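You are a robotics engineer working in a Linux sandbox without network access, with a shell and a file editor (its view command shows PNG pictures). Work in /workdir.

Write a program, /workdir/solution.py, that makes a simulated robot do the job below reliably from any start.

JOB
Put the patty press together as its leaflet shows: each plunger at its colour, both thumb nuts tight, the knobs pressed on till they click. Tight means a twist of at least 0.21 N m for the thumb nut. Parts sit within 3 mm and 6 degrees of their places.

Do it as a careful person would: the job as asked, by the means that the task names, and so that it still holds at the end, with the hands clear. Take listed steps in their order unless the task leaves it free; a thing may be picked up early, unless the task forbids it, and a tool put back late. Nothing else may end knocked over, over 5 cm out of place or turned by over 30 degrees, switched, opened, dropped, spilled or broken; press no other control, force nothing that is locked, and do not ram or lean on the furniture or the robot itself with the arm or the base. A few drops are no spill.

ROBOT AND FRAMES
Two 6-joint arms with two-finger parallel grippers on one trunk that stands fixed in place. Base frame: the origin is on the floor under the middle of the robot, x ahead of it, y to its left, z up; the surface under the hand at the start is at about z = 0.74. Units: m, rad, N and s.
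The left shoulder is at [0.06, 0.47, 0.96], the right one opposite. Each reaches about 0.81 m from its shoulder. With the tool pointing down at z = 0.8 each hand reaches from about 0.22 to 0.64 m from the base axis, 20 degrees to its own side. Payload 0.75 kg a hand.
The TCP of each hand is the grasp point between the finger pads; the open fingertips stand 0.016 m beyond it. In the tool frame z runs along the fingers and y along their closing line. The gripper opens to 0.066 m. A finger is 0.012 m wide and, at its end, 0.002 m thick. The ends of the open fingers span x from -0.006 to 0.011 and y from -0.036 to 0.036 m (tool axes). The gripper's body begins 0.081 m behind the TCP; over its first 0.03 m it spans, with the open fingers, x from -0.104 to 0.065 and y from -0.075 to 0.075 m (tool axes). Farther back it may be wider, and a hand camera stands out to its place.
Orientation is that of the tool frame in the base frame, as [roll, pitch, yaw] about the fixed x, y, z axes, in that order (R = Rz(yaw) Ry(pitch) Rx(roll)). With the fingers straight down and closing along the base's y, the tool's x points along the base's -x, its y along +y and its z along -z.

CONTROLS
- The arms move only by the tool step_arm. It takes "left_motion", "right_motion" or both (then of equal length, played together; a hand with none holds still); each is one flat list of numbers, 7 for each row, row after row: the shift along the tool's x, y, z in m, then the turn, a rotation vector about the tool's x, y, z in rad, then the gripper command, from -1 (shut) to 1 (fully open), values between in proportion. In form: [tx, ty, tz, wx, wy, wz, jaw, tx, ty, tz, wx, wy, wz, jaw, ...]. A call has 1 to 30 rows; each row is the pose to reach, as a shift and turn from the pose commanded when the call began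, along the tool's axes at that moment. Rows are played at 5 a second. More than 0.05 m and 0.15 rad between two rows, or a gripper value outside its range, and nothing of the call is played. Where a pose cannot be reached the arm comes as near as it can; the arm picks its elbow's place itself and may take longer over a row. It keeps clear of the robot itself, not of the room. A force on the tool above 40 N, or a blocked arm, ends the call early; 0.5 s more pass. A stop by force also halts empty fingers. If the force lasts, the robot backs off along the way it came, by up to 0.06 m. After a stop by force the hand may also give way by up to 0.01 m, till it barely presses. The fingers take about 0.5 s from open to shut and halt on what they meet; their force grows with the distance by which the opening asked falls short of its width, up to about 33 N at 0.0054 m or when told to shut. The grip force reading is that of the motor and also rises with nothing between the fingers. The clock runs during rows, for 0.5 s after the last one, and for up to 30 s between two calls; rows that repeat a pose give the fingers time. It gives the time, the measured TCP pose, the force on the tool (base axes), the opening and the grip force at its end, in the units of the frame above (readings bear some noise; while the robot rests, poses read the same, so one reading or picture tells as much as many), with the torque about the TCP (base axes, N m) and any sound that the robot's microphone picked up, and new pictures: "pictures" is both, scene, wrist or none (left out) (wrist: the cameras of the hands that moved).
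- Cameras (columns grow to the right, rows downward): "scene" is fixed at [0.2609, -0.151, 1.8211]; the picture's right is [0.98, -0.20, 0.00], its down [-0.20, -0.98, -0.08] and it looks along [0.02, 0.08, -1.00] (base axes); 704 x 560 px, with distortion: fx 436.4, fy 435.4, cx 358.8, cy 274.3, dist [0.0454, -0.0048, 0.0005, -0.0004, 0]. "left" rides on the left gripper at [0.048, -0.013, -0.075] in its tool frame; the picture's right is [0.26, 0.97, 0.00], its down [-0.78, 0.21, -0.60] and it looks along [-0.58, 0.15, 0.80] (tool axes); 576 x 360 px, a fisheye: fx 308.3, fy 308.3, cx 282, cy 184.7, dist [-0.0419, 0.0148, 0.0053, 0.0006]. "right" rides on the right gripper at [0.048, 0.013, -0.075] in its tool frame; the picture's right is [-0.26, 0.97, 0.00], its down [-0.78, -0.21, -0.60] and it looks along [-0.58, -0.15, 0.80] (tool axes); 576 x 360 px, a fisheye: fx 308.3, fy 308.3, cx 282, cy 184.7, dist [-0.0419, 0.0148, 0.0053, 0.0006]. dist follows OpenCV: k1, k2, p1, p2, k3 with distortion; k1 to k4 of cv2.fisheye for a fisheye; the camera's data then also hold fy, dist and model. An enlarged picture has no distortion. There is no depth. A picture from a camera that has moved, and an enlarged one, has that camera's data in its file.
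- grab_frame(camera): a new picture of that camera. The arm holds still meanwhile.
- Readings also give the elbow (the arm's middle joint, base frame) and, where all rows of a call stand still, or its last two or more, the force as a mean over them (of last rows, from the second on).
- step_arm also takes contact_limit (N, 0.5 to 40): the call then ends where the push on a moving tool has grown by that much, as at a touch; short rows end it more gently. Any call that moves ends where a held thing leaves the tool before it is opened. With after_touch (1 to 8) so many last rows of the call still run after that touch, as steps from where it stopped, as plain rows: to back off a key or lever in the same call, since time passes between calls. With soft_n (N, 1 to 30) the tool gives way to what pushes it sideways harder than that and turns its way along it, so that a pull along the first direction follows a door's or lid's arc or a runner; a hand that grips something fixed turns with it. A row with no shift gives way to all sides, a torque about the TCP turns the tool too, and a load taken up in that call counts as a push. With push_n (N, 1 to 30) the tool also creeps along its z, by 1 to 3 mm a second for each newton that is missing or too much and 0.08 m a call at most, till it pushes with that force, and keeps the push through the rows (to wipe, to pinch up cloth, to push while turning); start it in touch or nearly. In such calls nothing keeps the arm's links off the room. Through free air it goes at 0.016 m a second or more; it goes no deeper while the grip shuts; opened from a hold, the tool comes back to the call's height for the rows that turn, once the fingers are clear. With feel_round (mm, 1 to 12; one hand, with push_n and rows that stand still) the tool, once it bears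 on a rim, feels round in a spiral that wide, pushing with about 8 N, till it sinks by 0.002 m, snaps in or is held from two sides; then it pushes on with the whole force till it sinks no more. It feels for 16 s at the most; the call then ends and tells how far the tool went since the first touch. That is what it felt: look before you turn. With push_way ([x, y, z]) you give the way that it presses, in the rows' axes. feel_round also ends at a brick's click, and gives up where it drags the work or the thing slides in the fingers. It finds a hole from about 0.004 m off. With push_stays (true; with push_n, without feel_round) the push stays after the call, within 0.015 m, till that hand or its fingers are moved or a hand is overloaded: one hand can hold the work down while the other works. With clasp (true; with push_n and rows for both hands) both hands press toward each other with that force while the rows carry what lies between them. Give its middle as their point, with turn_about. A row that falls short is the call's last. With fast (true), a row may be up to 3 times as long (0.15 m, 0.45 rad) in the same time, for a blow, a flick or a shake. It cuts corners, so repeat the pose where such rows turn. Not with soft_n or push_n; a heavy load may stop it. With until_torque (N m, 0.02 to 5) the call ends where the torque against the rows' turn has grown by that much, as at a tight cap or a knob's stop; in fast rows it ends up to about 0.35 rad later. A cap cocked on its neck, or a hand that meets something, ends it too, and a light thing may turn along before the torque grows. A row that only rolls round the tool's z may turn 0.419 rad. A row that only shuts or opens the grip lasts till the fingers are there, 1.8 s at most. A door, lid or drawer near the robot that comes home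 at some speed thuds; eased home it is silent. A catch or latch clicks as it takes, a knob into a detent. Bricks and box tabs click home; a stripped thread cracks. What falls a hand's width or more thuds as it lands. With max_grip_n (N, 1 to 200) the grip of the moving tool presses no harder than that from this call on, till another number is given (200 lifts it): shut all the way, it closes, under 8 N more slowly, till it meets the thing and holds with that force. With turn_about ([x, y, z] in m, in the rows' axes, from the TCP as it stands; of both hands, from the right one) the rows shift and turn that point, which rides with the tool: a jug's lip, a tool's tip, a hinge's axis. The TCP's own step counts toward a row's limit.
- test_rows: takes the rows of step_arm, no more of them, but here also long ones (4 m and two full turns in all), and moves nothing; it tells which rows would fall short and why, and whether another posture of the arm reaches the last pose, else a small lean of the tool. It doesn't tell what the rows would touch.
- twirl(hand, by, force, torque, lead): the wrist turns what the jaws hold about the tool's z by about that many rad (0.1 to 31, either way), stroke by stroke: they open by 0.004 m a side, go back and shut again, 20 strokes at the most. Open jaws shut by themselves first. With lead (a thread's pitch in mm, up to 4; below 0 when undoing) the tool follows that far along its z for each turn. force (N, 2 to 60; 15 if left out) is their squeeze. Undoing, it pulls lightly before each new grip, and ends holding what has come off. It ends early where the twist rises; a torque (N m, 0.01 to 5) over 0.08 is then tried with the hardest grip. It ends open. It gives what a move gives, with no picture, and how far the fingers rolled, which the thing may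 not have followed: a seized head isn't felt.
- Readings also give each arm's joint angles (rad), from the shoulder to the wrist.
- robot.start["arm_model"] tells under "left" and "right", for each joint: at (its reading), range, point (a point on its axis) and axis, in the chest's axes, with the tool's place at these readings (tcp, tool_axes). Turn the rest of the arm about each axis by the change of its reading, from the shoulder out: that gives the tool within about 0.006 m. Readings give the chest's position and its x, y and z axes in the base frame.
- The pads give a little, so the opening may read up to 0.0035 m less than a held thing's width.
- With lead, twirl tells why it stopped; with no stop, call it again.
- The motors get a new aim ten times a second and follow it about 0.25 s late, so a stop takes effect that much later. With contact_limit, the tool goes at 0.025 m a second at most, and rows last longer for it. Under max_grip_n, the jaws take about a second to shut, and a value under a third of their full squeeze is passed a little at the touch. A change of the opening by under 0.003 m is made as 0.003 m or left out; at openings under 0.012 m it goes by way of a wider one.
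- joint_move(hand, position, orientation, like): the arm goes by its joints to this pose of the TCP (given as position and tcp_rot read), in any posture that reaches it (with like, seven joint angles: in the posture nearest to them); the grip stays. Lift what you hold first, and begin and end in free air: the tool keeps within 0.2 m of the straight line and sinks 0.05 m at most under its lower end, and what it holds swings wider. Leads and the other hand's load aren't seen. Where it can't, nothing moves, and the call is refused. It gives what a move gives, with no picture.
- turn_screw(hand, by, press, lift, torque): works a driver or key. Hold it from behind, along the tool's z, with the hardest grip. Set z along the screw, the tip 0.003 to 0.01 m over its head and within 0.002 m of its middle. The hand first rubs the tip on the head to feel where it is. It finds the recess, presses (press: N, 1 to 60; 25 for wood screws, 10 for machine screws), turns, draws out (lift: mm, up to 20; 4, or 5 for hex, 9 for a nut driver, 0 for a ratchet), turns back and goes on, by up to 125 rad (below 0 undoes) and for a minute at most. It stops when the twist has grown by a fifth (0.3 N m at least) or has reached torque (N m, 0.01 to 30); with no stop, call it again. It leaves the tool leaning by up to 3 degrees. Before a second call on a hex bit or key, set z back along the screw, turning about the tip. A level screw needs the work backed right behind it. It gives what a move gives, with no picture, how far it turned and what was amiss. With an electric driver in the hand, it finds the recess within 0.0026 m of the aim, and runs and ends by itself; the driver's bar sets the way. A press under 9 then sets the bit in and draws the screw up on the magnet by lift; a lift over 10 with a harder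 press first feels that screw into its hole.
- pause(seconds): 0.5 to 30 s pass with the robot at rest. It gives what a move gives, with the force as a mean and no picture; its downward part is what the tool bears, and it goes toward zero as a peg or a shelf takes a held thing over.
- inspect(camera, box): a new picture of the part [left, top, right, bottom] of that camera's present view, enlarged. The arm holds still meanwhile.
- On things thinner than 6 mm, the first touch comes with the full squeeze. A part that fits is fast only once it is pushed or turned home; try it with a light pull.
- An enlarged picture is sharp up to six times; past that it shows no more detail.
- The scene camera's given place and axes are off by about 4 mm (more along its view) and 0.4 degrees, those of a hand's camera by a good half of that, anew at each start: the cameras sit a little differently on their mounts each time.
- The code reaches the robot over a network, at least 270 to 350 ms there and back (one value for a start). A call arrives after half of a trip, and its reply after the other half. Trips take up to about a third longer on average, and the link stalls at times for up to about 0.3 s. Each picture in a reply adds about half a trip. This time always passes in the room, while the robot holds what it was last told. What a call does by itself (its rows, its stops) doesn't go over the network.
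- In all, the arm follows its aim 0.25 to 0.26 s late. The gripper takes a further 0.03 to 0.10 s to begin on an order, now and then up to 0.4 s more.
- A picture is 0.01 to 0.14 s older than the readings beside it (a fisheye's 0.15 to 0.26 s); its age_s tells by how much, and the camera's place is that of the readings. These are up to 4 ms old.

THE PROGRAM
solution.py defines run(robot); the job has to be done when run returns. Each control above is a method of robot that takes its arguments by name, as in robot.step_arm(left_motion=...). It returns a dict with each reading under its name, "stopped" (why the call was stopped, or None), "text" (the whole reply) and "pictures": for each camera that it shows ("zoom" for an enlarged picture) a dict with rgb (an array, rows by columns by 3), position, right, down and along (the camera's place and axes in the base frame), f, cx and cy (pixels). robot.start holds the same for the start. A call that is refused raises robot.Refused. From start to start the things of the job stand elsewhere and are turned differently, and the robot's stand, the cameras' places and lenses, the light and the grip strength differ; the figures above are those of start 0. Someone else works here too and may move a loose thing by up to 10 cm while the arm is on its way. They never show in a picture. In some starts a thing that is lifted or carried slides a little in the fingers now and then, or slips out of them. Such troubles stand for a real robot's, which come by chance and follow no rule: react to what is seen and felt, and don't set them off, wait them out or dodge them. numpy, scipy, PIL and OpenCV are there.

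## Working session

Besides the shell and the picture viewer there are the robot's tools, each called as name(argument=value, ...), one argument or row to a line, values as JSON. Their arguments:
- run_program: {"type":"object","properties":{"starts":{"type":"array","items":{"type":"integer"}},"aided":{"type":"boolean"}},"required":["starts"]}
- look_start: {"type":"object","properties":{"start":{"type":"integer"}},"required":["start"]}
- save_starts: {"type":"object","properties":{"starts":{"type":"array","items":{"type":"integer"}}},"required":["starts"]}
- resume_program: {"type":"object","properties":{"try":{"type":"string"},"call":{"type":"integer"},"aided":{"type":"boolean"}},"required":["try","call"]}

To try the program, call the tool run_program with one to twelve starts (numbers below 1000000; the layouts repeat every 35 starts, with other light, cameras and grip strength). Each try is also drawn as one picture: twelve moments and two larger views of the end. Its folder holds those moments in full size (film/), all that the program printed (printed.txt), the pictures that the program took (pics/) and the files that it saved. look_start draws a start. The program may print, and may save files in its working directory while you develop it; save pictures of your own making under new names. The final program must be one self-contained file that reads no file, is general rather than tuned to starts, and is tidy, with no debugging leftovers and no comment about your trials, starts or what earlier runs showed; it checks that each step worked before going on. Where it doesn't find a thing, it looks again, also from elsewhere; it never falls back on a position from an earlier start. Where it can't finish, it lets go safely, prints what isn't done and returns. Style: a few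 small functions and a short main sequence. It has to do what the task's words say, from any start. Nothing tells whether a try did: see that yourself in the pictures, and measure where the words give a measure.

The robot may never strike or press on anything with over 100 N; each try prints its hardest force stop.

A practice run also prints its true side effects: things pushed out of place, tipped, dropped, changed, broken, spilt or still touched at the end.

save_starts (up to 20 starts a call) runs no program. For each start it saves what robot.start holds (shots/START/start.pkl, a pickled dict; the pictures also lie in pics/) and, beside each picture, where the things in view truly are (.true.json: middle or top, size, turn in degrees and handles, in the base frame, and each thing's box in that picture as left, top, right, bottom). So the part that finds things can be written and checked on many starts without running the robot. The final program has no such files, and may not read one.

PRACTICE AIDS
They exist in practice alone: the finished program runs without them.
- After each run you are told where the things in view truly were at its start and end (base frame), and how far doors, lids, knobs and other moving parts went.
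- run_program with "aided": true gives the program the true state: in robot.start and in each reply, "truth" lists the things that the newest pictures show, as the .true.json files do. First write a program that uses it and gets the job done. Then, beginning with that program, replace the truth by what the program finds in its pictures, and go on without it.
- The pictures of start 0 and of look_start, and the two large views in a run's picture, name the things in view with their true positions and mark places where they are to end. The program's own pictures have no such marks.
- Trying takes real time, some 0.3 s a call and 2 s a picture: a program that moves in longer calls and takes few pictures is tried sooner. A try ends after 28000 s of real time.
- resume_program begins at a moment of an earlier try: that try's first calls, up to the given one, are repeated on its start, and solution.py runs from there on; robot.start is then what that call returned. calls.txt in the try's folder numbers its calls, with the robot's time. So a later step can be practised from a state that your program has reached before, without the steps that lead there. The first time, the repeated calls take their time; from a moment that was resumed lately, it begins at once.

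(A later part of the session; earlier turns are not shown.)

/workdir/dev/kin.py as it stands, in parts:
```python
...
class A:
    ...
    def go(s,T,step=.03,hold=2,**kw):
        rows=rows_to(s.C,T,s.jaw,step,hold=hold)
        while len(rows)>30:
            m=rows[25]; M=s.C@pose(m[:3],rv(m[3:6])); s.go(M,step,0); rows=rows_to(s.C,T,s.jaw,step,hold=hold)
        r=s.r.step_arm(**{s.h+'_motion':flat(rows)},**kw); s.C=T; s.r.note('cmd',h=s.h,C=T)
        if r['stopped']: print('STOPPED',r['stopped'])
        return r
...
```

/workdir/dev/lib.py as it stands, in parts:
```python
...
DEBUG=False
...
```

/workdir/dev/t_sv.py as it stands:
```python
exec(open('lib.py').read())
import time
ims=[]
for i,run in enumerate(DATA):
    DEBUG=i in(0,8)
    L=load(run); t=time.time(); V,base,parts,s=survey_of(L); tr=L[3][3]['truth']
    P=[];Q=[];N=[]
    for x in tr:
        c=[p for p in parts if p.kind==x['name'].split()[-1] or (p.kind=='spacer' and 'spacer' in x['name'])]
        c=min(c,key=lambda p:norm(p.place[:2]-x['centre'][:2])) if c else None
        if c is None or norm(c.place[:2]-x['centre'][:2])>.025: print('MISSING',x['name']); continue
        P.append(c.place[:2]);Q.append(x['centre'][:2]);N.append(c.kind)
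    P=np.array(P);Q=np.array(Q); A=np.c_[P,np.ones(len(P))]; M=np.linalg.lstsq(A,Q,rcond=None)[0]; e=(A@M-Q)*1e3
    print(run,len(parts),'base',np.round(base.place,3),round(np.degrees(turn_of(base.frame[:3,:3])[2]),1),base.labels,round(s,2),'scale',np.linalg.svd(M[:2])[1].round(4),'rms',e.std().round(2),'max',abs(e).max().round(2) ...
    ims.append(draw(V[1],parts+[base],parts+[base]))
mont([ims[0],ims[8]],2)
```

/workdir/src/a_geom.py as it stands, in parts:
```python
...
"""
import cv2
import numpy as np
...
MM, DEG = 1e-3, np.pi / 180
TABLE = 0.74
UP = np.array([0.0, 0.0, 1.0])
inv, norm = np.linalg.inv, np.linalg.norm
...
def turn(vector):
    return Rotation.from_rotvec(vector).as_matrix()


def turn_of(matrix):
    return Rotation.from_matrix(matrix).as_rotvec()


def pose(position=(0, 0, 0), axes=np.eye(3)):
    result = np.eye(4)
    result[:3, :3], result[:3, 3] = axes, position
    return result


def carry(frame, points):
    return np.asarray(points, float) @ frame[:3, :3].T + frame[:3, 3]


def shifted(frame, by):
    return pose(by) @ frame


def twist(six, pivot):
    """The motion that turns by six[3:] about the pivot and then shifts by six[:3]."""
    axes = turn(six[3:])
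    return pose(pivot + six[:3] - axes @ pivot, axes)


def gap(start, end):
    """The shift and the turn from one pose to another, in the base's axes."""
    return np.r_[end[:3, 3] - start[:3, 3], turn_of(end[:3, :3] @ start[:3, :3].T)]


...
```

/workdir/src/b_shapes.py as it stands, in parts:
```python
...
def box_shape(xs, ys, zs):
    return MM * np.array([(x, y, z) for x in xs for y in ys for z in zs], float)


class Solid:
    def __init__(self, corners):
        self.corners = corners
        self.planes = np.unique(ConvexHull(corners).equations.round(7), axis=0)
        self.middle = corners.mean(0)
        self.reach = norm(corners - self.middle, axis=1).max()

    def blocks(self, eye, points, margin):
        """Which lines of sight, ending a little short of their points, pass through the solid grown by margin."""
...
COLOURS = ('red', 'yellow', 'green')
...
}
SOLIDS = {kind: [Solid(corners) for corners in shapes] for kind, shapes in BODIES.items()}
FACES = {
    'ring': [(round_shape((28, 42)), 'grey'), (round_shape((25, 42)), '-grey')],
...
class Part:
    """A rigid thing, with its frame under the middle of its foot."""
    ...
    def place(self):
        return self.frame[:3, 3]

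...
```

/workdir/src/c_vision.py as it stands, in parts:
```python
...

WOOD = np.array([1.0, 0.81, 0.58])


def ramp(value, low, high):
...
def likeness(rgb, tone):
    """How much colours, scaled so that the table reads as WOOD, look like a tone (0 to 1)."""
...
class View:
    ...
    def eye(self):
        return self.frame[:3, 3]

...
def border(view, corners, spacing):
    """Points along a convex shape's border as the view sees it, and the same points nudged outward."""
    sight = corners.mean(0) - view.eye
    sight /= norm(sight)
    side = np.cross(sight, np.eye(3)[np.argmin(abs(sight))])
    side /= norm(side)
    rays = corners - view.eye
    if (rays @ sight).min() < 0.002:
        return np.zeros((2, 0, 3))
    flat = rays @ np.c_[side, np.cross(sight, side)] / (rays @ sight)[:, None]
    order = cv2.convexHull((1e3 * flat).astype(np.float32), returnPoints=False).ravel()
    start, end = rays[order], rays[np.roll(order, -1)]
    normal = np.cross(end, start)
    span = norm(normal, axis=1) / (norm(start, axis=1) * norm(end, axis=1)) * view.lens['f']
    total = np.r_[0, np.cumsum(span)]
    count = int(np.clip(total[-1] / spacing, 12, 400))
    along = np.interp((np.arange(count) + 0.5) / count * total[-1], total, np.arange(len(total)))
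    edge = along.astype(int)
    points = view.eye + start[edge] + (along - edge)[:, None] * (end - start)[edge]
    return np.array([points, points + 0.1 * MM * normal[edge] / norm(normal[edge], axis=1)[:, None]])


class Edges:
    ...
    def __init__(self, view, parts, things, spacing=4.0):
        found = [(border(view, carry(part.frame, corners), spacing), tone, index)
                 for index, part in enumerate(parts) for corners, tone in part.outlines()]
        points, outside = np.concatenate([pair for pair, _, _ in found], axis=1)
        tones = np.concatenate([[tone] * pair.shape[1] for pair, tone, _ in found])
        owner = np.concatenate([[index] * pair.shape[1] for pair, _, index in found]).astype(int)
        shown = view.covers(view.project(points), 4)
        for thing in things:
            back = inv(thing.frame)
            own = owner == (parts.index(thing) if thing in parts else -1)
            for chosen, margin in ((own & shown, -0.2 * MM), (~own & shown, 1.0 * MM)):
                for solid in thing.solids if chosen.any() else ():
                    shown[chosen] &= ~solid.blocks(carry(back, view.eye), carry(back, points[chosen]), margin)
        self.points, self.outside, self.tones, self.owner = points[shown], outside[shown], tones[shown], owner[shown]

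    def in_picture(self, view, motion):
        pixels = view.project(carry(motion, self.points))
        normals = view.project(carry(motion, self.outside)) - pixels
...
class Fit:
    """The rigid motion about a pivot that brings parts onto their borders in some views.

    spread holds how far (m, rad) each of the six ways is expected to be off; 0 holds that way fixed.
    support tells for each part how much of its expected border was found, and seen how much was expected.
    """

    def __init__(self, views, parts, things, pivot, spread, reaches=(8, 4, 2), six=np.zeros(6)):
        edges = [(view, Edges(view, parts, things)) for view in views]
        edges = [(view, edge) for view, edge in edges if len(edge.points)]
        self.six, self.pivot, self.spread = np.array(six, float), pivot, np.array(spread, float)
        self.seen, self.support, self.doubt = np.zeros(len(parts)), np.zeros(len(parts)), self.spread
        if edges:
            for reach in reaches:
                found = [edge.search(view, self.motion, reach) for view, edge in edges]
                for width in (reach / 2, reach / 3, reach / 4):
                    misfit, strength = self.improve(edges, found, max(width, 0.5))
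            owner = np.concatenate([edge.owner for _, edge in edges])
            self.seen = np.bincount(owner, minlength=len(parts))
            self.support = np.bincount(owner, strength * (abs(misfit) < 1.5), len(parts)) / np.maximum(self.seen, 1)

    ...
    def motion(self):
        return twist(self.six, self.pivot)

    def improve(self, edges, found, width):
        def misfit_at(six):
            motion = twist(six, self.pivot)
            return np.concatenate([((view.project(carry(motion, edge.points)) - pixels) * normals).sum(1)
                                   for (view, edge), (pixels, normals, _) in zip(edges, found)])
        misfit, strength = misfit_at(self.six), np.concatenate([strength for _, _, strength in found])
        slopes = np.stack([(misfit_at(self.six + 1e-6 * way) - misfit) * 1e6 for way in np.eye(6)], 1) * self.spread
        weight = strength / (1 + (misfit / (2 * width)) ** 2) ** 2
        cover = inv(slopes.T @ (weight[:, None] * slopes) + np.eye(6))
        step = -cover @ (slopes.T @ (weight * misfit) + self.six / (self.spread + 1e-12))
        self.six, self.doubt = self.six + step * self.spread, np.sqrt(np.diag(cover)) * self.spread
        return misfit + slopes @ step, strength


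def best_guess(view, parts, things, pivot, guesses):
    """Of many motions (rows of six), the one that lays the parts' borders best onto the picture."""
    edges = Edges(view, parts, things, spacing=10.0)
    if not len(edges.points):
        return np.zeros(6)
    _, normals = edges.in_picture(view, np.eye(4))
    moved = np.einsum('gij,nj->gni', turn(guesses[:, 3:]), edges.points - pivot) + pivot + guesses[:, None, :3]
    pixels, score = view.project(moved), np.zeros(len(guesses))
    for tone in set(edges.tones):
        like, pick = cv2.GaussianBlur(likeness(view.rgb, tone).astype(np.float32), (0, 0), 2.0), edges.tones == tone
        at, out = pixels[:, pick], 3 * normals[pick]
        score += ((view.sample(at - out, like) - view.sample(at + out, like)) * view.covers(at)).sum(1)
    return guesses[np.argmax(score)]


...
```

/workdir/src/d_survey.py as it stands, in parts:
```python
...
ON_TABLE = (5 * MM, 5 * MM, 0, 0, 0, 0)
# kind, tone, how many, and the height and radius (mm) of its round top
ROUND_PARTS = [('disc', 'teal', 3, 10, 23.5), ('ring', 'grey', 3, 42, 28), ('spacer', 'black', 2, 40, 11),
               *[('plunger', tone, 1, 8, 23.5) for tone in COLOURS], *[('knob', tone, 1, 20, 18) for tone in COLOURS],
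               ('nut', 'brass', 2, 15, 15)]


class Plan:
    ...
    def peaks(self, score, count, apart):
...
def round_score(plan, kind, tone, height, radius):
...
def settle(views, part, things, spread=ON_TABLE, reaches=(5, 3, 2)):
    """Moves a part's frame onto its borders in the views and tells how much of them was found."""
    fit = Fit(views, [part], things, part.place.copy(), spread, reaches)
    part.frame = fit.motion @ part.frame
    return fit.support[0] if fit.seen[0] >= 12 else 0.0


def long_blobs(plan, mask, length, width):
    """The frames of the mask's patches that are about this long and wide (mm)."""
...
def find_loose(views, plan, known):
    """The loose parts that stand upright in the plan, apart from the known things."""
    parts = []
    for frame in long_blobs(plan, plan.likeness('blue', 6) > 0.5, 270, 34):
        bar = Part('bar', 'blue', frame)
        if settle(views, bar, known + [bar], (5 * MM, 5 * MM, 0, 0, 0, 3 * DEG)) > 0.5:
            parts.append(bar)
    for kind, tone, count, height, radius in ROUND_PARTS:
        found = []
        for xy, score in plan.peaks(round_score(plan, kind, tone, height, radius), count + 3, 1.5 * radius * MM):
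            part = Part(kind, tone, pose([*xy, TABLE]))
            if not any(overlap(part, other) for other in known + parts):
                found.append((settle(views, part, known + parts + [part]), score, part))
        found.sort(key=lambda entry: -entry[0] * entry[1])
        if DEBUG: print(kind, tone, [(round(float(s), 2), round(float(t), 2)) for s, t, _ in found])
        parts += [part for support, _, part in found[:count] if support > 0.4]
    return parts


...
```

```bash
cd /workdir && python - <<'EOF'
import re
p='src/a_geom.py'; s=open(p).read()
s=s.replace("""    return Rotation.from_rotvec(vector).as_matrix()
""","""    return cv2.Rodrigues(np.array(vector, float))[0]
""")
open(p,'w').write(s)
p='src/b_shapes.py'; s=open(p).read()
s=s.replace("""        self.corners = corners
        self.planes = np.unique(ConvexHull(corners).equations.round(7), axis=0)
        self.middle = corners.mean(0)
        self.reach = norm(corners - self.middle, axis=1).max()
""","""        hull = ConvexHull(corners)
        self.corners, self.planes = corners, np.unique(hull.equations.round(7), axis=0)
        self.middle = corners.mean(0)
        self.reach = norm(corners - self.middle, axis=1).max()
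        skin = np.linspace(corners[hull.simplices], corners[np.roll(hull.simplices, 1, 1)], 2 + int(self.reach / (3 * MM)))
        skin = skin[::-1].reshape(-1, 3)
        self.skin = skin[np.unique(np.round(skin / (5 * MM)), axis=0, return_index=True)[1]]

    def distance(self, points):
        \"\"\"How near the nearest of the points comes to the solid, at the least.\"\"\"
        near = points[norm(points - self.middle, axis=1) < self.reach + 0.04]
        return (near @ self.planes[:, :3].T + self.planes[:, 3]).max(1).min(initial=0.04)
""")
s=s.replace("""}
SOLIDS =""","""    'finger': [np.r_[box_shape((-2.6, 7.3), (0.2, 2), (16.9,)), box_shape((-19.5, 16.4), (4.9, 23.3), (-30,))],
               np.r_[box_shape((-19.5, 16.4), (4, 24), (-29,)), box_shape((-30, 24), (0, 30), (-81,))]],
    'hand': [box_shape((-25, 25), (-75, 75), (-105, -81)), box_shape((-104, 0), (-22, 22), (-135, -83)),
             box_shape((0, 66), (-30, 30), (-100, -70)), box_shape((-32, 32), (-30, 30), (-230, -81))],
}
SOLIDS =""")
open(p,'w').write(s)
p='src/c_vision.py'; s=open(p).read()
s=s.replace("turn(guesses[:, 3:])","Rotation.from_rotvec(guesses[:, 3:]).as_matrix()")
s=s.replace("return np.array([points, points + 0.1 * MM * normal","return np.array([points, points + 0.5 * MM * normal")
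s=s.replace("""                    shown[chosen] &= ~solid.blocks(carry(back, view.eye), carry(back, points[chosen]), margin)
""","""                    shown[chosen] &= ~solid.blocks(carry(back, view.eye), carry(back, points[chosen]), margin)
            alike = shown & (tones == thing.tone) & (thing.tone != 'grey')
            for solid in thing.solids if alike.any() else ():
                shown[alike] &= ~solid.blocks(carry(back, view.eye), carry(back, 3 * outside[alike] - 2 * view.eye), 0)
""")
s=s.replace("""    spread holds how far (m, rad) each of the six ways is expected to be off; 0 holds that way fixed.
    support tells for each part how much of its expected border was found, and seen how much was expected.
""","""    spread holds how far (m, rad) each of the six ways is expected to be off (0 holds that way fixed), or is the
    root of their covariance. support tells for each part how much of its expected border was found, seen how
    many points of it were expected, and doubt is the covariance that is left.
""")
s=s.replace("""reaches=(8, 4, 2), six=np.zeros(6)):""","""reaches=(8, 4, 2)):""")
s=s.replace("""        self.six, self.pivot, self.spread = np.array(six, float), pivot, np.array(spread, float)
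        self.seen, self.support, self.doubt = np.zeros(len(parts)), np.zeros(len(parts)), self.spread
""","""        self.spread = np.diag(spread) if np.ndim(spread) == 1 else spread
        self.pivot, self.amounts, self.doubt = pivot, np.zeros(6), self.spread @ self.spread.T
        self.seen, self.support = np.zeros(len(parts)), np.zeros(len(parts))
""")
s=s.replace("""        return twist(self.six, self.pivot)

    def improve(self, edges, found, width):
        def misfit_at(six):
            motion = twist(six, self.pivot)
""","""        return twist(self.spread @ self.amounts, self.pivot)

    @property
    def quality(self):
        return self.support @ self.seen / self.seen.sum() if self.seen.sum() >= 12 else 0.0

    def improve(self, edges, found, width):
        def misfit_at(amounts):
            motion = twist(self.spread @ amounts, self.pivot)
""")
s=s.replace("""        misfit, strength = misfit_at(self.six), np.concatenate([strength for _, _, strength in found])
        slopes = np.stack([(misfit_at(self.six + 1e-6 * way) - misfit) * 1e6 for way in np.eye(6)], 1) * self.spread
        weight = strength / (1 + (misfit / (2 * width)) ** 2) ** 2
        cover = inv(slopes.T @ (weight[:, None] * slopes) + np.eye(6))
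        step = -cover @ (slopes.T @ (weight * misfit) + self.six / (self.spread + 1e-12))
        self.six, self.doubt = self.six + step * self.spread, np.sqrt(np.diag(cover)) * self.spread
""","""        misfit, strength = misfit_at(self.amounts), np.concatenate([strength for _, _, strength in found])
        slopes = np.stack([(misfit_at(self.amounts + 1e-4 * way) - misfit) * 1e4 for way in np.eye(6)], 1)
        weight = EDGE_WEIGHT * strength / (1 + (misfit / (2 * width)) ** 2) ** 2
        cover = inv(slopes.T @ (weight[:, None] * slopes) + np.eye(6))
        step = -cover @ (slopes.T @ (weight * misfit) + self.amounts)
        self.amounts, self.doubt = self.amounts + step, self.spread @ cover @ self.spread.T
""")
s=s.replace("WOOD = np.array([1.0, 0.81, 0.58])\n","WOOD = np.array([1.0, 0.81, 0.58])\nEDGE_WEIGHT = 0.25\n")
s=s.replace("""        return np.zeros(6)
    _, normals""","""        return np.eye(4)
    _, normals""")
s=s.replace("    return guesses[np.argmax(score)]","    return twist(guesses[np.argmax(score)], pivot)")
open(p,'w').write(s)
p='src/d_survey.py'; s=open(p).read()
s=s.replace("""# kind, tone, how many, and the height and radius (mm) of its round top
ROUND_PARTS = [('disc', 'teal', 3, 10, 23.5), ('ring', 'grey', 3, 42, 28), ('spacer', 'black', 2, 40, 11),
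               *[('plunger', tone, 1, 8, 23.5) for tone in COLOURS], *[('knob', tone, 1, 20, 18) for tone in COLOURS],
               ('nut', 'brass', 2, 15, 15)]
""","""# kind, tone, how many, and the heights and the radius (mm) of its widest round
ROUND_PARTS = [('disc', 'teal', 3, (10,), 23.5), ('ring', 'grey', 3, (42,), 28), ('spacer', 'black', 2, (3, 53), 11),
               *[('plunger', tone, 1, (8,), 23.5) for tone in COLOURS],
               *[('knob', tone, 1, (20,), 18) for tone in COLOURS], ('nut', 'brass', 2, (15,), 15)]
""")
s=s.replace("""    return fit.support[0] if fit.seen[0] >= 12 else 0.0""","""    return fit.quality""")
s=s.replace("""    for kind, tone, count, height, radius in ROUND_PARTS:
        found = []
        for xy, score in plan.peaks(round_score(plan, kind, tone, height, radius), count + 3, 1.5 * radius * MM):
""","""    for kind, tone, count, heights, radius in ROUND_PARTS:
        count -= sum((thing.kind, thing.tone) == (kind, tone) for thing in known)
        scores, found = np.min([round_score(plan, kind, tone, height, radius) for height in heights], 0), []
        for xy, score in plan.peaks(scores, count and count + 4, 1.5 * radius * MM):
""")
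s=s.replace("""        if DEBUG: print(kind, tone, [(round(float(s), 2), round(float(t), 2)) for s, t, _ in found])
""","""        if DEBUG: print(kind, tone, [(round(float(s), 2), round(float(t), 2)) for s, t, _ in found])  # dev
""")
s=s.replace("""    for frame in long_blobs(plan, plan.likeness('blue', 6) > 0.5, 270, 34):
        bar = Part('bar', 'blue', frame)
        if settle(""","""    for frame in long_blobs(plan, plan.likeness('blue', 6) > 0.5, 270, 34):
        bar = Part('bar', 'blue', frame)
        if all(thing.kind != 'bar' for thing in known + parts) and settle(""")
open(p,'w').write(s)
EOF
cat > src/e_arm.py <<'EOF'
# ---------------------------------------------------------------- the arms

SHOULDERS = {'left': np.array([0.06, 0.47, 0.96]), 'right': np.array([0.06, -0.47, 0.96])}
UPPER, CRANK, FORE, HAND = np.hypot(0.05955, 0.3), np.arctan2(0.05955, 0.3), 0.3, 0.1997
AXES = np.eye(3)[[2, 1, 1, 2, 1, 2]]
LINKS = np.array([(0, 0, 0), (0.05955, 0, 0.3), (0, 0, FORE), (0, 0, 0), (0, 0, HAND), (0, 0, 0)])
LOWEST, HIGHEST = np.array([(-2.9, 2.9), (-1.7, 1.2), (CRANK + 0.25, 2.9), (-2.0, 2.0), (0.2, 2.12), (-2.92, 2.92)]).T
STIFFNESS = np.array([70.0, 265.0, 230.0, 30.0, 75.0, 20.0])
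WIDEST = 0.066


def chain(shoulder, joints):
    """The frame after each link; the last one is the tool's."""
    frames = [pose(shoulder)]
    for angle, axis, link in zip(joints, AXES, LINKS):
        axes = turn(axis * angle)
        frames.append(frames[-1] @ pose(axes @ link, axes))
    return frames[1:]


def jacobian(shoulder, joints):
    frames = np.array(chain(shoulder, joints))
    axes = np.einsum('nij,nj->ni', frames[:, :3, :3], AXES)
    return np.c_[np.cross(axes, frames[-1, :3, 3] - np.r_[[shoulder], frames[:-1, :3, 3]]), axes].T


def solve(shoulder, tool):
    """The joint angles for a pose of the tool, with the elbow up; out of reach, the elbow comes out straight."""
    x, y, z = wrist = tool[:3, 3] - HAND * tool[:3, 2] - shoulder
    bend = np.arccos(np.clip((wrist @ wrist - UPPER ** 2 - FORE ** 2) / (2 * UPPER * FORE), -1, 1))
    heading = np.arctan2(y, x)
    upper = np.arctan2(np.hypot(x, y), z) - np.arctan2(FORE * np.sin(bend), UPPER + FORE * np.cos(bend))
    rest = turn((0, -upper - bend, 0)) @ turn((0, 0, -heading)) @ tool[:3, :3]
    return np.array([heading, upper - CRANK, bend + CRANK, np.arctan2(rest[1, 2], rest[0, 2]),
                     np.arccos(np.clip(rest[2, 2], -1, 1)), np.arctan2(rest[2, 1], -rest[2, 0])])


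def sag_and_play(joints):
    """How far each joint hangs past its command, and how far friction holds it off that."""
    fore = FORE * np.sin(joints[1] + joints[2])
    out = UPPER * np.sin(joints[1] + CRANK) + fore
    return (np.array([0, 0.043 * out, 0.031 * fore + 0.013 * np.sin(joints[1] + joints[2] + joints[4]), 0, 0, 0]),
            np.array([0.0044, 0.0015 + 0.0217 * out, 0.005, 0.0014, 0.001, 0.0046]))


class Arm:
    """What is known of one arm. Its error holds six joint offsets and a shift, which turn readings into the map's poses."""

    def __init__(self, side, reply):
        self.side, self.shoulder = side, SHOULDERS[side]
        self.error, self.doubt = np.zeros(9), np.diag(np.square([0.02, 0.02, 0.02, 0.05, 0.05, 0.05] + [0.008] * 3))
        self.opening, self.load, self.held, self.grip = WIDEST, 0.0, None, None
        self.lens_shifts, self.wood, self.seen_at = [], None, None
        self.read(reply)
        self.command = self.reading

    def read(self, reply):
        axes = Rotation.from_euler('xyz', reply[f'{self.side}_tcp_rot']).as_matrix()
        self.reading, self.width = pose(reply[f'{self.side}_position'], axes), reply[f'{self.side}_width']
        self.joints = solve(self.shoulder, self.reading)

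    @property
    def tool(self):
        return self.tool_at(self.joints)

    def tool_at(self, joints):
        return shifted(chain(self.shoulder, joints + self.error[:6])[-1], self.error[6:])

    def joints_for(self, tool):
        return solve(self.shoulder, shifted(tool, -self.error[6:])) - self.error[:6]

    def reaches(self, tool, spare=0.0):
        joints = self.joints_for(tool)
        return np.all((joints > LOWEST + spare) & (joints < HIGHEST - spare))

    def drawn_in(self, tool):
        """The pose, drawn level toward the shoulder as far as needed to reach it."""
        inward = (self.shoulder - tool[:3, 3]) * (1, 1, 0)
        for _ in range(60):
            if self.joints_for(tool)[2] > LOWEST[2]:
                break
            tool = shifted(tool, 0.004 * inward)
        return tool

    def give(self, joints, force):
        """How far the joints give under a force at the tool."""
        return jacobian(self.shoulder, joints)[:3].T @ force / STIFFNESS

    def commands(self, path, pushes):
        """The poses to command so that the joints follow a path while the tool pushes with these forces.

        Each joint is led by its friction the way it goes; the last pose lets the lead go.
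        """
        way, before, result = np.zeros(6), self.joints, []
        for index, (joints, push) in enumerate(zip(path, pushes)):
            way = np.clip(way + (joints - before) / 0.0015, -1, 1) * (index < len(path) - 1)
            sag, play = sag_and_play(joints)
            aim = joints - sag + play * way + self.give(joints, push + self.load * UP)
            result.append(chain(self.shoulder, np.clip(aim, LOWEST - 0.1, HIGHEST + 0.02))[-1])
            before = joints
        return result

    def weigh(self, aim):
        """Learns what the hand bears from how far it hangs under its aim."""
        drop = (self.tool_at(aim) - self.tool)[2, 3]
        self.load += 0.7 * np.clip(drop / (jacobian(self.shoulder, aim)[2] @ self.give(aim, UP)), -3, 3)
        self.load = np.clip(self.load, -3, 6)

    def fingers(self, tool, width):
        return [Part('finger', 'black', tool @ np.diag([1, side, 1, 1]) @ pose([0, width / 2, 0])) for side in (1, -1)]

    def body(self, tool, width):
        return self.fingers(tool, width) + [Part('hand', 'black', tool)]


def eased(length, step):
    """Shares of a way, one for each row, that start and end gently and never step farther than this."""
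    count = int(np.ceil(length / step))
    speeds = np.r_[0.3, 0.7, np.ones(count - 2), 0.7, 0.3] if count > 2 else np.ones(count + 1)
    return np.cumsum(speeds) / speeds.sum()


def joint_path(arm, stops):
    """Rows of joint angles through some stops."""
    path = []
    for start, end in zip(stops, stops[1:]):
        sweep = [jacobian(arm.shoulder, joints) @ (end - start) for joints in (start, (start + end) / 2, end)]
        length = max(max(norm(six[:3]) / 0.033, norm(six[3:]) / 0.115) for six in sweep)
        path += [start + share * (end - start) for share in eased(length, 1.0)] if length > 0.02 else [end]
    return path


def line_paths(arms, ends, step):
    """Rows of joint angles for each arm, along straight lines that take equally long."""
    sixes = [gap(arm.tool, end) for arm, end in zip(arms, ends)]
    shares = eased(max(max(norm(six[:3]) / step, norm(six[3:]) / 0.08) for six in sixes), 1.0)
    return [[arm.joints_for(arm.drawn_in(twist(share * six, arm.tool[:3, 3]) @ arm.tool)) for share in shares]
            for arm, six in zip(arms, sixes)]


class Body:
    """The robot's calls, in terms of the arms."""

    def __init__(self, robot):
        self.robot = robot
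        self.arms = [Arm(side, robot.start) for side in SHOULDERS]
        self.sounds = ''

    def call(self, name, **arguments):
        reply = getattr(self.robot, name)(**arguments)
        for arm in self.arms:
            arm.read(reply)
        self.sounds += ''.join(line for line in reply['text'].splitlines() if 'sound' in line or 'heard' in line)
        return reply

    def joint_move(self, arm, reading):
        self.call('joint_move', hand=arm.side, position=reading[:3, 3].tolist(),
                  orientation=Rotation.from_matrix(reading[:3, :3]).as_euler('xyz').tolist())
        arm.command = reading

    def play(self, arms, paths, pushes=None, look=False, **options):
        """Plays rows of joint angles, one path for each arm, and comes to rest at their ends."""
        paths = [list(path) + [path[-1]] * 3 for path in paths]
        pushes = np.zeros((len(paths[0]), 3)) if pushes is None else list(pushes) + [pushes[-1]] * 3
        plans = [arm.commands(path, pushes) for arm, path in zip(arms, paths)]
        calls = np.array_split(np.arange(len(pushes)), -(-len(pushes) // 30))
        for rows in calls:
            motions = {f'{arm.side}_motion': [float(x) for row in rows for x in self.row(arm, plan[row])]
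                       for arm, plan in zip(arms, plans)}
            reply = self.call('step_arm', pictures='wrist' if look and rows is calls[-1] else 'none', **motions, **options)
            for arm, plan in zip(arms, plans):
                arm.command = arm.reading if reply['stopped'] else plan[rows[-1]]
            if reply['stopped']:
                print('STOPPED', reply['stopped'])  # dev
                break
        return reply

    @staticmethod
    def row(arm, command):
        step = inv(arm.command) @ command
        return [*step[:3, 3], *turn_of(step[:3, :3]), max(-1.0, 2 * arm.opening / WIDEST - 1)]

    def move(self, arms, ends, step=0.012, look=False):
        """A straight move through free air."""
        paths = line_paths(arms, ends, step)
        reply = self.play(arms, paths, look=look)
        for arm, path in zip(arms, paths):
            arm.weigh(path[-1])
        return reply

    def align(self, arms, ends, within=0.6 * MM):
        """Moves till the readings put each tool right over its end."""
        for _ in range(5):
            self.move(arms, ends, 0.008)
            misses = np.array([gap(arm.tool, end) for arm, end in zip(arms, ends)])
            if norm(misses[:, :2], axis=1).max() < within and abs(misses[:, 2]).max() < 3 * within:
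                break
        log('align', _, misses * 1e3, [arm.load for arm in arms])  # dev

    def set_jaws(self, arms, opening):
        for arm in arms:
            arm.opening = opening
        return self.call('step_arm', pictures='none',
                         **{f'{arm.side}_motion': self.row(arm, arm.command) * 3 for arm in arms})
EOF
cat > src/f_plan.py <<'EOF'
# ---------------------------------------------------------------- planning grasps and routes

PINCH = np.array([2, 0, 10]) * MM
# kind: its width across the grip, and the grip's height over its foot (mm)
GRIPS = {'disc': (47, 10.5), 'ring': (56, 29), 'plunger': (10, 80), 'spacer': (22, 46), 'bar': (32, 9),
         'nut': (30, 11), 'knob': (36, 19)}
LEANS = sorted(np.arange(-56, 57, 7) * DEG, key=abs)
HEADINGS = np.arange(24) * 15 * DEG
BACKDROP = (0.76, 0.35)


def opening_for(part, spare=16):
    return min(WIDEST, (GRIPS[part.kind][0] + spare) * MM)


def height_of(part):
    return max(solid.corners[:, 2].max() for solid in part.solids)


def cloud_of(things):
    return np.concatenate([carry(thing.frame, solid.skin) for thing in things for solid in thing.solids])


def clearance(pieces, cloud):
    """How near some moving pieces come to the cloud's points beside them, the table or the back of the bench."""
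    nearest = 0.04
    for piece in pieces:
        corners = carry(piece.frame, np.concatenate([solid.corners for solid in piece.solids]))
        points = carry(inv(piece.frame), cloud[cloud[:, 2] > corners[:, 2].min() - (piece.kind != 'finger') * 0.04])
        nearest = min(nearest, *(solid.distance(points) for solid in piece.solids))
        if piece.kind == 'hand':
            heights = corners[:, 2] - TABLE
            nearest = min(nearest, heights.min(), (BACKDROP[0] + BACKDROP[1] * heights - corners[:, 0]).min())
    return nearest


def grasp_pose(point, heading, lean):
    """The tool pinching a point with its closing line level; a positive lean has the camera behind the fingers."""
    axes = turn(UP * heading) @ turn((0, -lean, 0)) @ np.diag([-1.0, 1.0, -1.0])
    return pose(point - axes @ PINCH, axes)


def stance_cost(arm, tool, rise, opening, cloud):
    """How awkward it is to come straight down to a pose from rise above it."""
    if not (arm.reaches(tool, 0.02) and arm.reaches(shifted(tool, rise * UP), 0.02)):
        return np.inf
    room, joints = clearance(arm.body(tool, opening), cloud) / MM, arm.joints_for(shifted(tool, rise * UP))
    tight = np.maximum(0, 0.25 - np.minimum(joints - LOWEST, HIGHEST - joints)) @ (0, 0, 4, 2, 2, 3)
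    return 3 * max(0, 1 - room / 16) ** 2 + tight if room > 2.5 else np.inf


class Stances:
    """The ways for an arm to hold a kind of part with its foot at a place, worked out lean by lean."""

    def __init__(self, arm, part, place, rise, spare, cloud):
        self.arm, self.point = arm, place + GRIPS[part.kind][1] * MM * UP
        self.terms, self.known = (rise, opening_for(part, spare), cloud), {}

    def at(self, lean):
        if lean not in self.known:
            tools = [grasp_pose(self.point, heading, lean) for heading in HEADINGS]
            self.known[lean] = [(cost, self.arm.joints_for(tool)[5], tool) for tool in tools
                                if (cost := stance_cost(self.arm, tool, *self.terms)) < np.inf]
        return self.known[lean]


def best_pair(start, end):
    """The cost and the two tool poses of the best way to take a part from one stance to another."""
    best = np.inf, None, None
    for lean in LEANS:
        price = (lean / (25 * DEG)) ** 2 + 0.2 * (lean < 0)
        if price < best[0]:
            for (cost, roll, tool), (end_cost, end_roll, end_tool) in product(start.at(lean), end.at(lean)):
                total = price + cost + end_cost + abs(roll - end_roll) * (0.1 + abs(lean))
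                best = min(best, (total, tool, end_tool), key=lambda entry: entry[0])
    return best


def route(arm, end, cloud):
    """Rows of joint angles to a pose: up, across and down, no higher than needed to keep clear."""
    def room(joints):
        tool = arm.tool_at(joints)
        load = [Part(arm.held.kind, arm.held.tone, tool @ arm.grip)] if arm.held else []
        lowest = [piece.place[2] - TABLE for piece in load] + [tool[2, 3] - 0.017 - TABLE]
        pieces = arm.body(tool, max(arm.width, arm.opening))
        return min(*lowest, clearance(pieces + load, cloud), clearance(pieces[:2], cloud + 0.02 * UP))
    options = []
    for height in np.arange(min(arm.tool[2, 3], end[2, 3]), TABLE + 0.36, 0.02):
        stops = [arm.joints_for(arm.drawn_in(shifted(tool, max(0, height - tool[2, 3]) * UP))) for tool in (arm.tool, end)]
        least = min(room(joints) for joints in np.linspace(*stops, 4 + int(norm(stops[1] - stops[0])[()] / 0.04)))
        options.append((least, stops))
        if least > 0.02:
            break
    least, stops = max(options, key=lambda option: option[0])
    log('route', least * 1e3, len(options))  # dev
    return joint_path(arm, [arm.joints, *stops, arm.joints_for(end)])
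EOF
sed -i 's/^import cv2$/from itertools import permutations, product\n\nimport cv2/' src/a_geom.py
cat >> dev/lib.py <<'EOF'
def log(*a): pass
EOF
cd dev && python t_sv.py 2>&1 | tail -32
```

```text
disc teal [(0.78, 1.0), (0.82, 0.93), (0.87, 0.85)]
ring grey [(0.89, 0.89), (0.81, 0.87), (0.72, 0.78)]
spacer black [(1.0, 0.66), (0.98, 0.59)]
plunger red [(1.0, 0.89), (0.18, 0.41), (0.12, 0.18), (0.08, 0.15)]
plunger yellow [(0.85, 0.88), (0.38, 0.51), (0.22, 0.56), (0.17, 0.24), (0.15, 0.24)]
plunger green [(1.0, 0.93), (0.18, 0.44), (0.17, 0.16)]
knob red [(0.98, 0.87), (0.41, 0.34), (0.23, 0.23)]
knob yellow [(0.78, 0.7), (0.33, 0.47), (0.33, 0.44), (0.34, 0.38)]
knob green [(1.0, 0.95), (0.39, 0.3), (0.28, 0.23)]
nut brass [(0.96, 0.98), (0.84, 0.95), (0.2, 0.42), (0.18, 0.29), (0.14, 0.25)]
006_start1 17 base [ 0.471 -0.025  0.74 ] 0.1 ['red', 'yellow', 'green'] 0.87 scale [1.0049 1.0017] rms 0.39 max 0.94 knob t 4.1
007_start2 17 base [ 0.513 -0.066  0.74 ] -0.2 ['red', 'yellow', 'green'] 0.85 scale [1.0021 0.9994] rms 0.4 max 0.8 disc t 4.3
007_start3 17 base [0.472 0.129 0.74 ] -0.4 ['red', 'yellow', 'green'] 0.86 scale [0.9985 0.9974] rms 0.31 max 0.74 ring t 4.4
007_start4 17 base [ 0.569 -0.02   0.74 ] -0.1 ['red', 'yellow', 'green'] 0.85 scale [0.9982 0.9974] rms 0.37 max 0.74 knob t 4.5
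007_start5 17 base [ 0.475 -0.086  0.74 ] -0.1 ['red', 'yellow', 'green'] 0.86 scale [1.0068 0.9999] rms 0.93 max 4.02 spacer t 4.6
007_start7 17 base [0.519 0.083 0.74 ] 0.3 ['red', 'yellow', 'green'] 0.85 scale [1.0053 1.0037] rms 0.36 max 0.72 ring t 4.1
007_start8 17 base [ 0.519 -0.079  0.74 ] -0.0 ['red', 'yellow', 'green'] 0.88 scale [0.9994 0.9955] rms 0.31 max 0.59 ring t 4.5
007_start11 17 base [0.523 0.019 0.74 ] -0.1 ['red', 'yellow', 'green'] 0.87 scale [1.0015 0.9988] rms 0.82 max 3.21 spacer t 4.5
disc teal [(0.99, 0.95), (0.95, 0.97), (0.94, 0.89)]
ring grey [(0.9, 0.83), (0.82, 0.74), (0.63, 0.5)]
spacer black [(1.0, 0.7), (1.0, 0.64), (0.17, 0.22), (0.13, 0.24)]
plunger red [(0.96, 0.87), (0.2, 0.41), (0.14, 0.15)]
plunger yellow [(0.83, 0.95), (0.29, 0.42), (0.22, 0.43), (0.16, 0.25), (0.17, 0.24)]
plunger green [(1.0, 0.92), (0.19, 0.38), (0.19, 0.15)]
knob red [(0.92, 0.94), (0.35, 0.21)]
knob yellow [(0.84, 0.91), (0.53, 0.54), (0.37, 0.43), (0.36, 0.41)]
knob green [(0.92, 0.99), (0.41, 0.28), (0.34, 0.21)]
nut brass [(1.0, 0.99), (0.99, 1.0), (0.22, 0.31)]
007_start12 17 base [0.456 0.124 0.74 ] -0.2 ['red', 'yellow', 'green'] 0.86 scale [1.0037 1.    ] rms 0.29 max 0.65 ring t 3.8
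```

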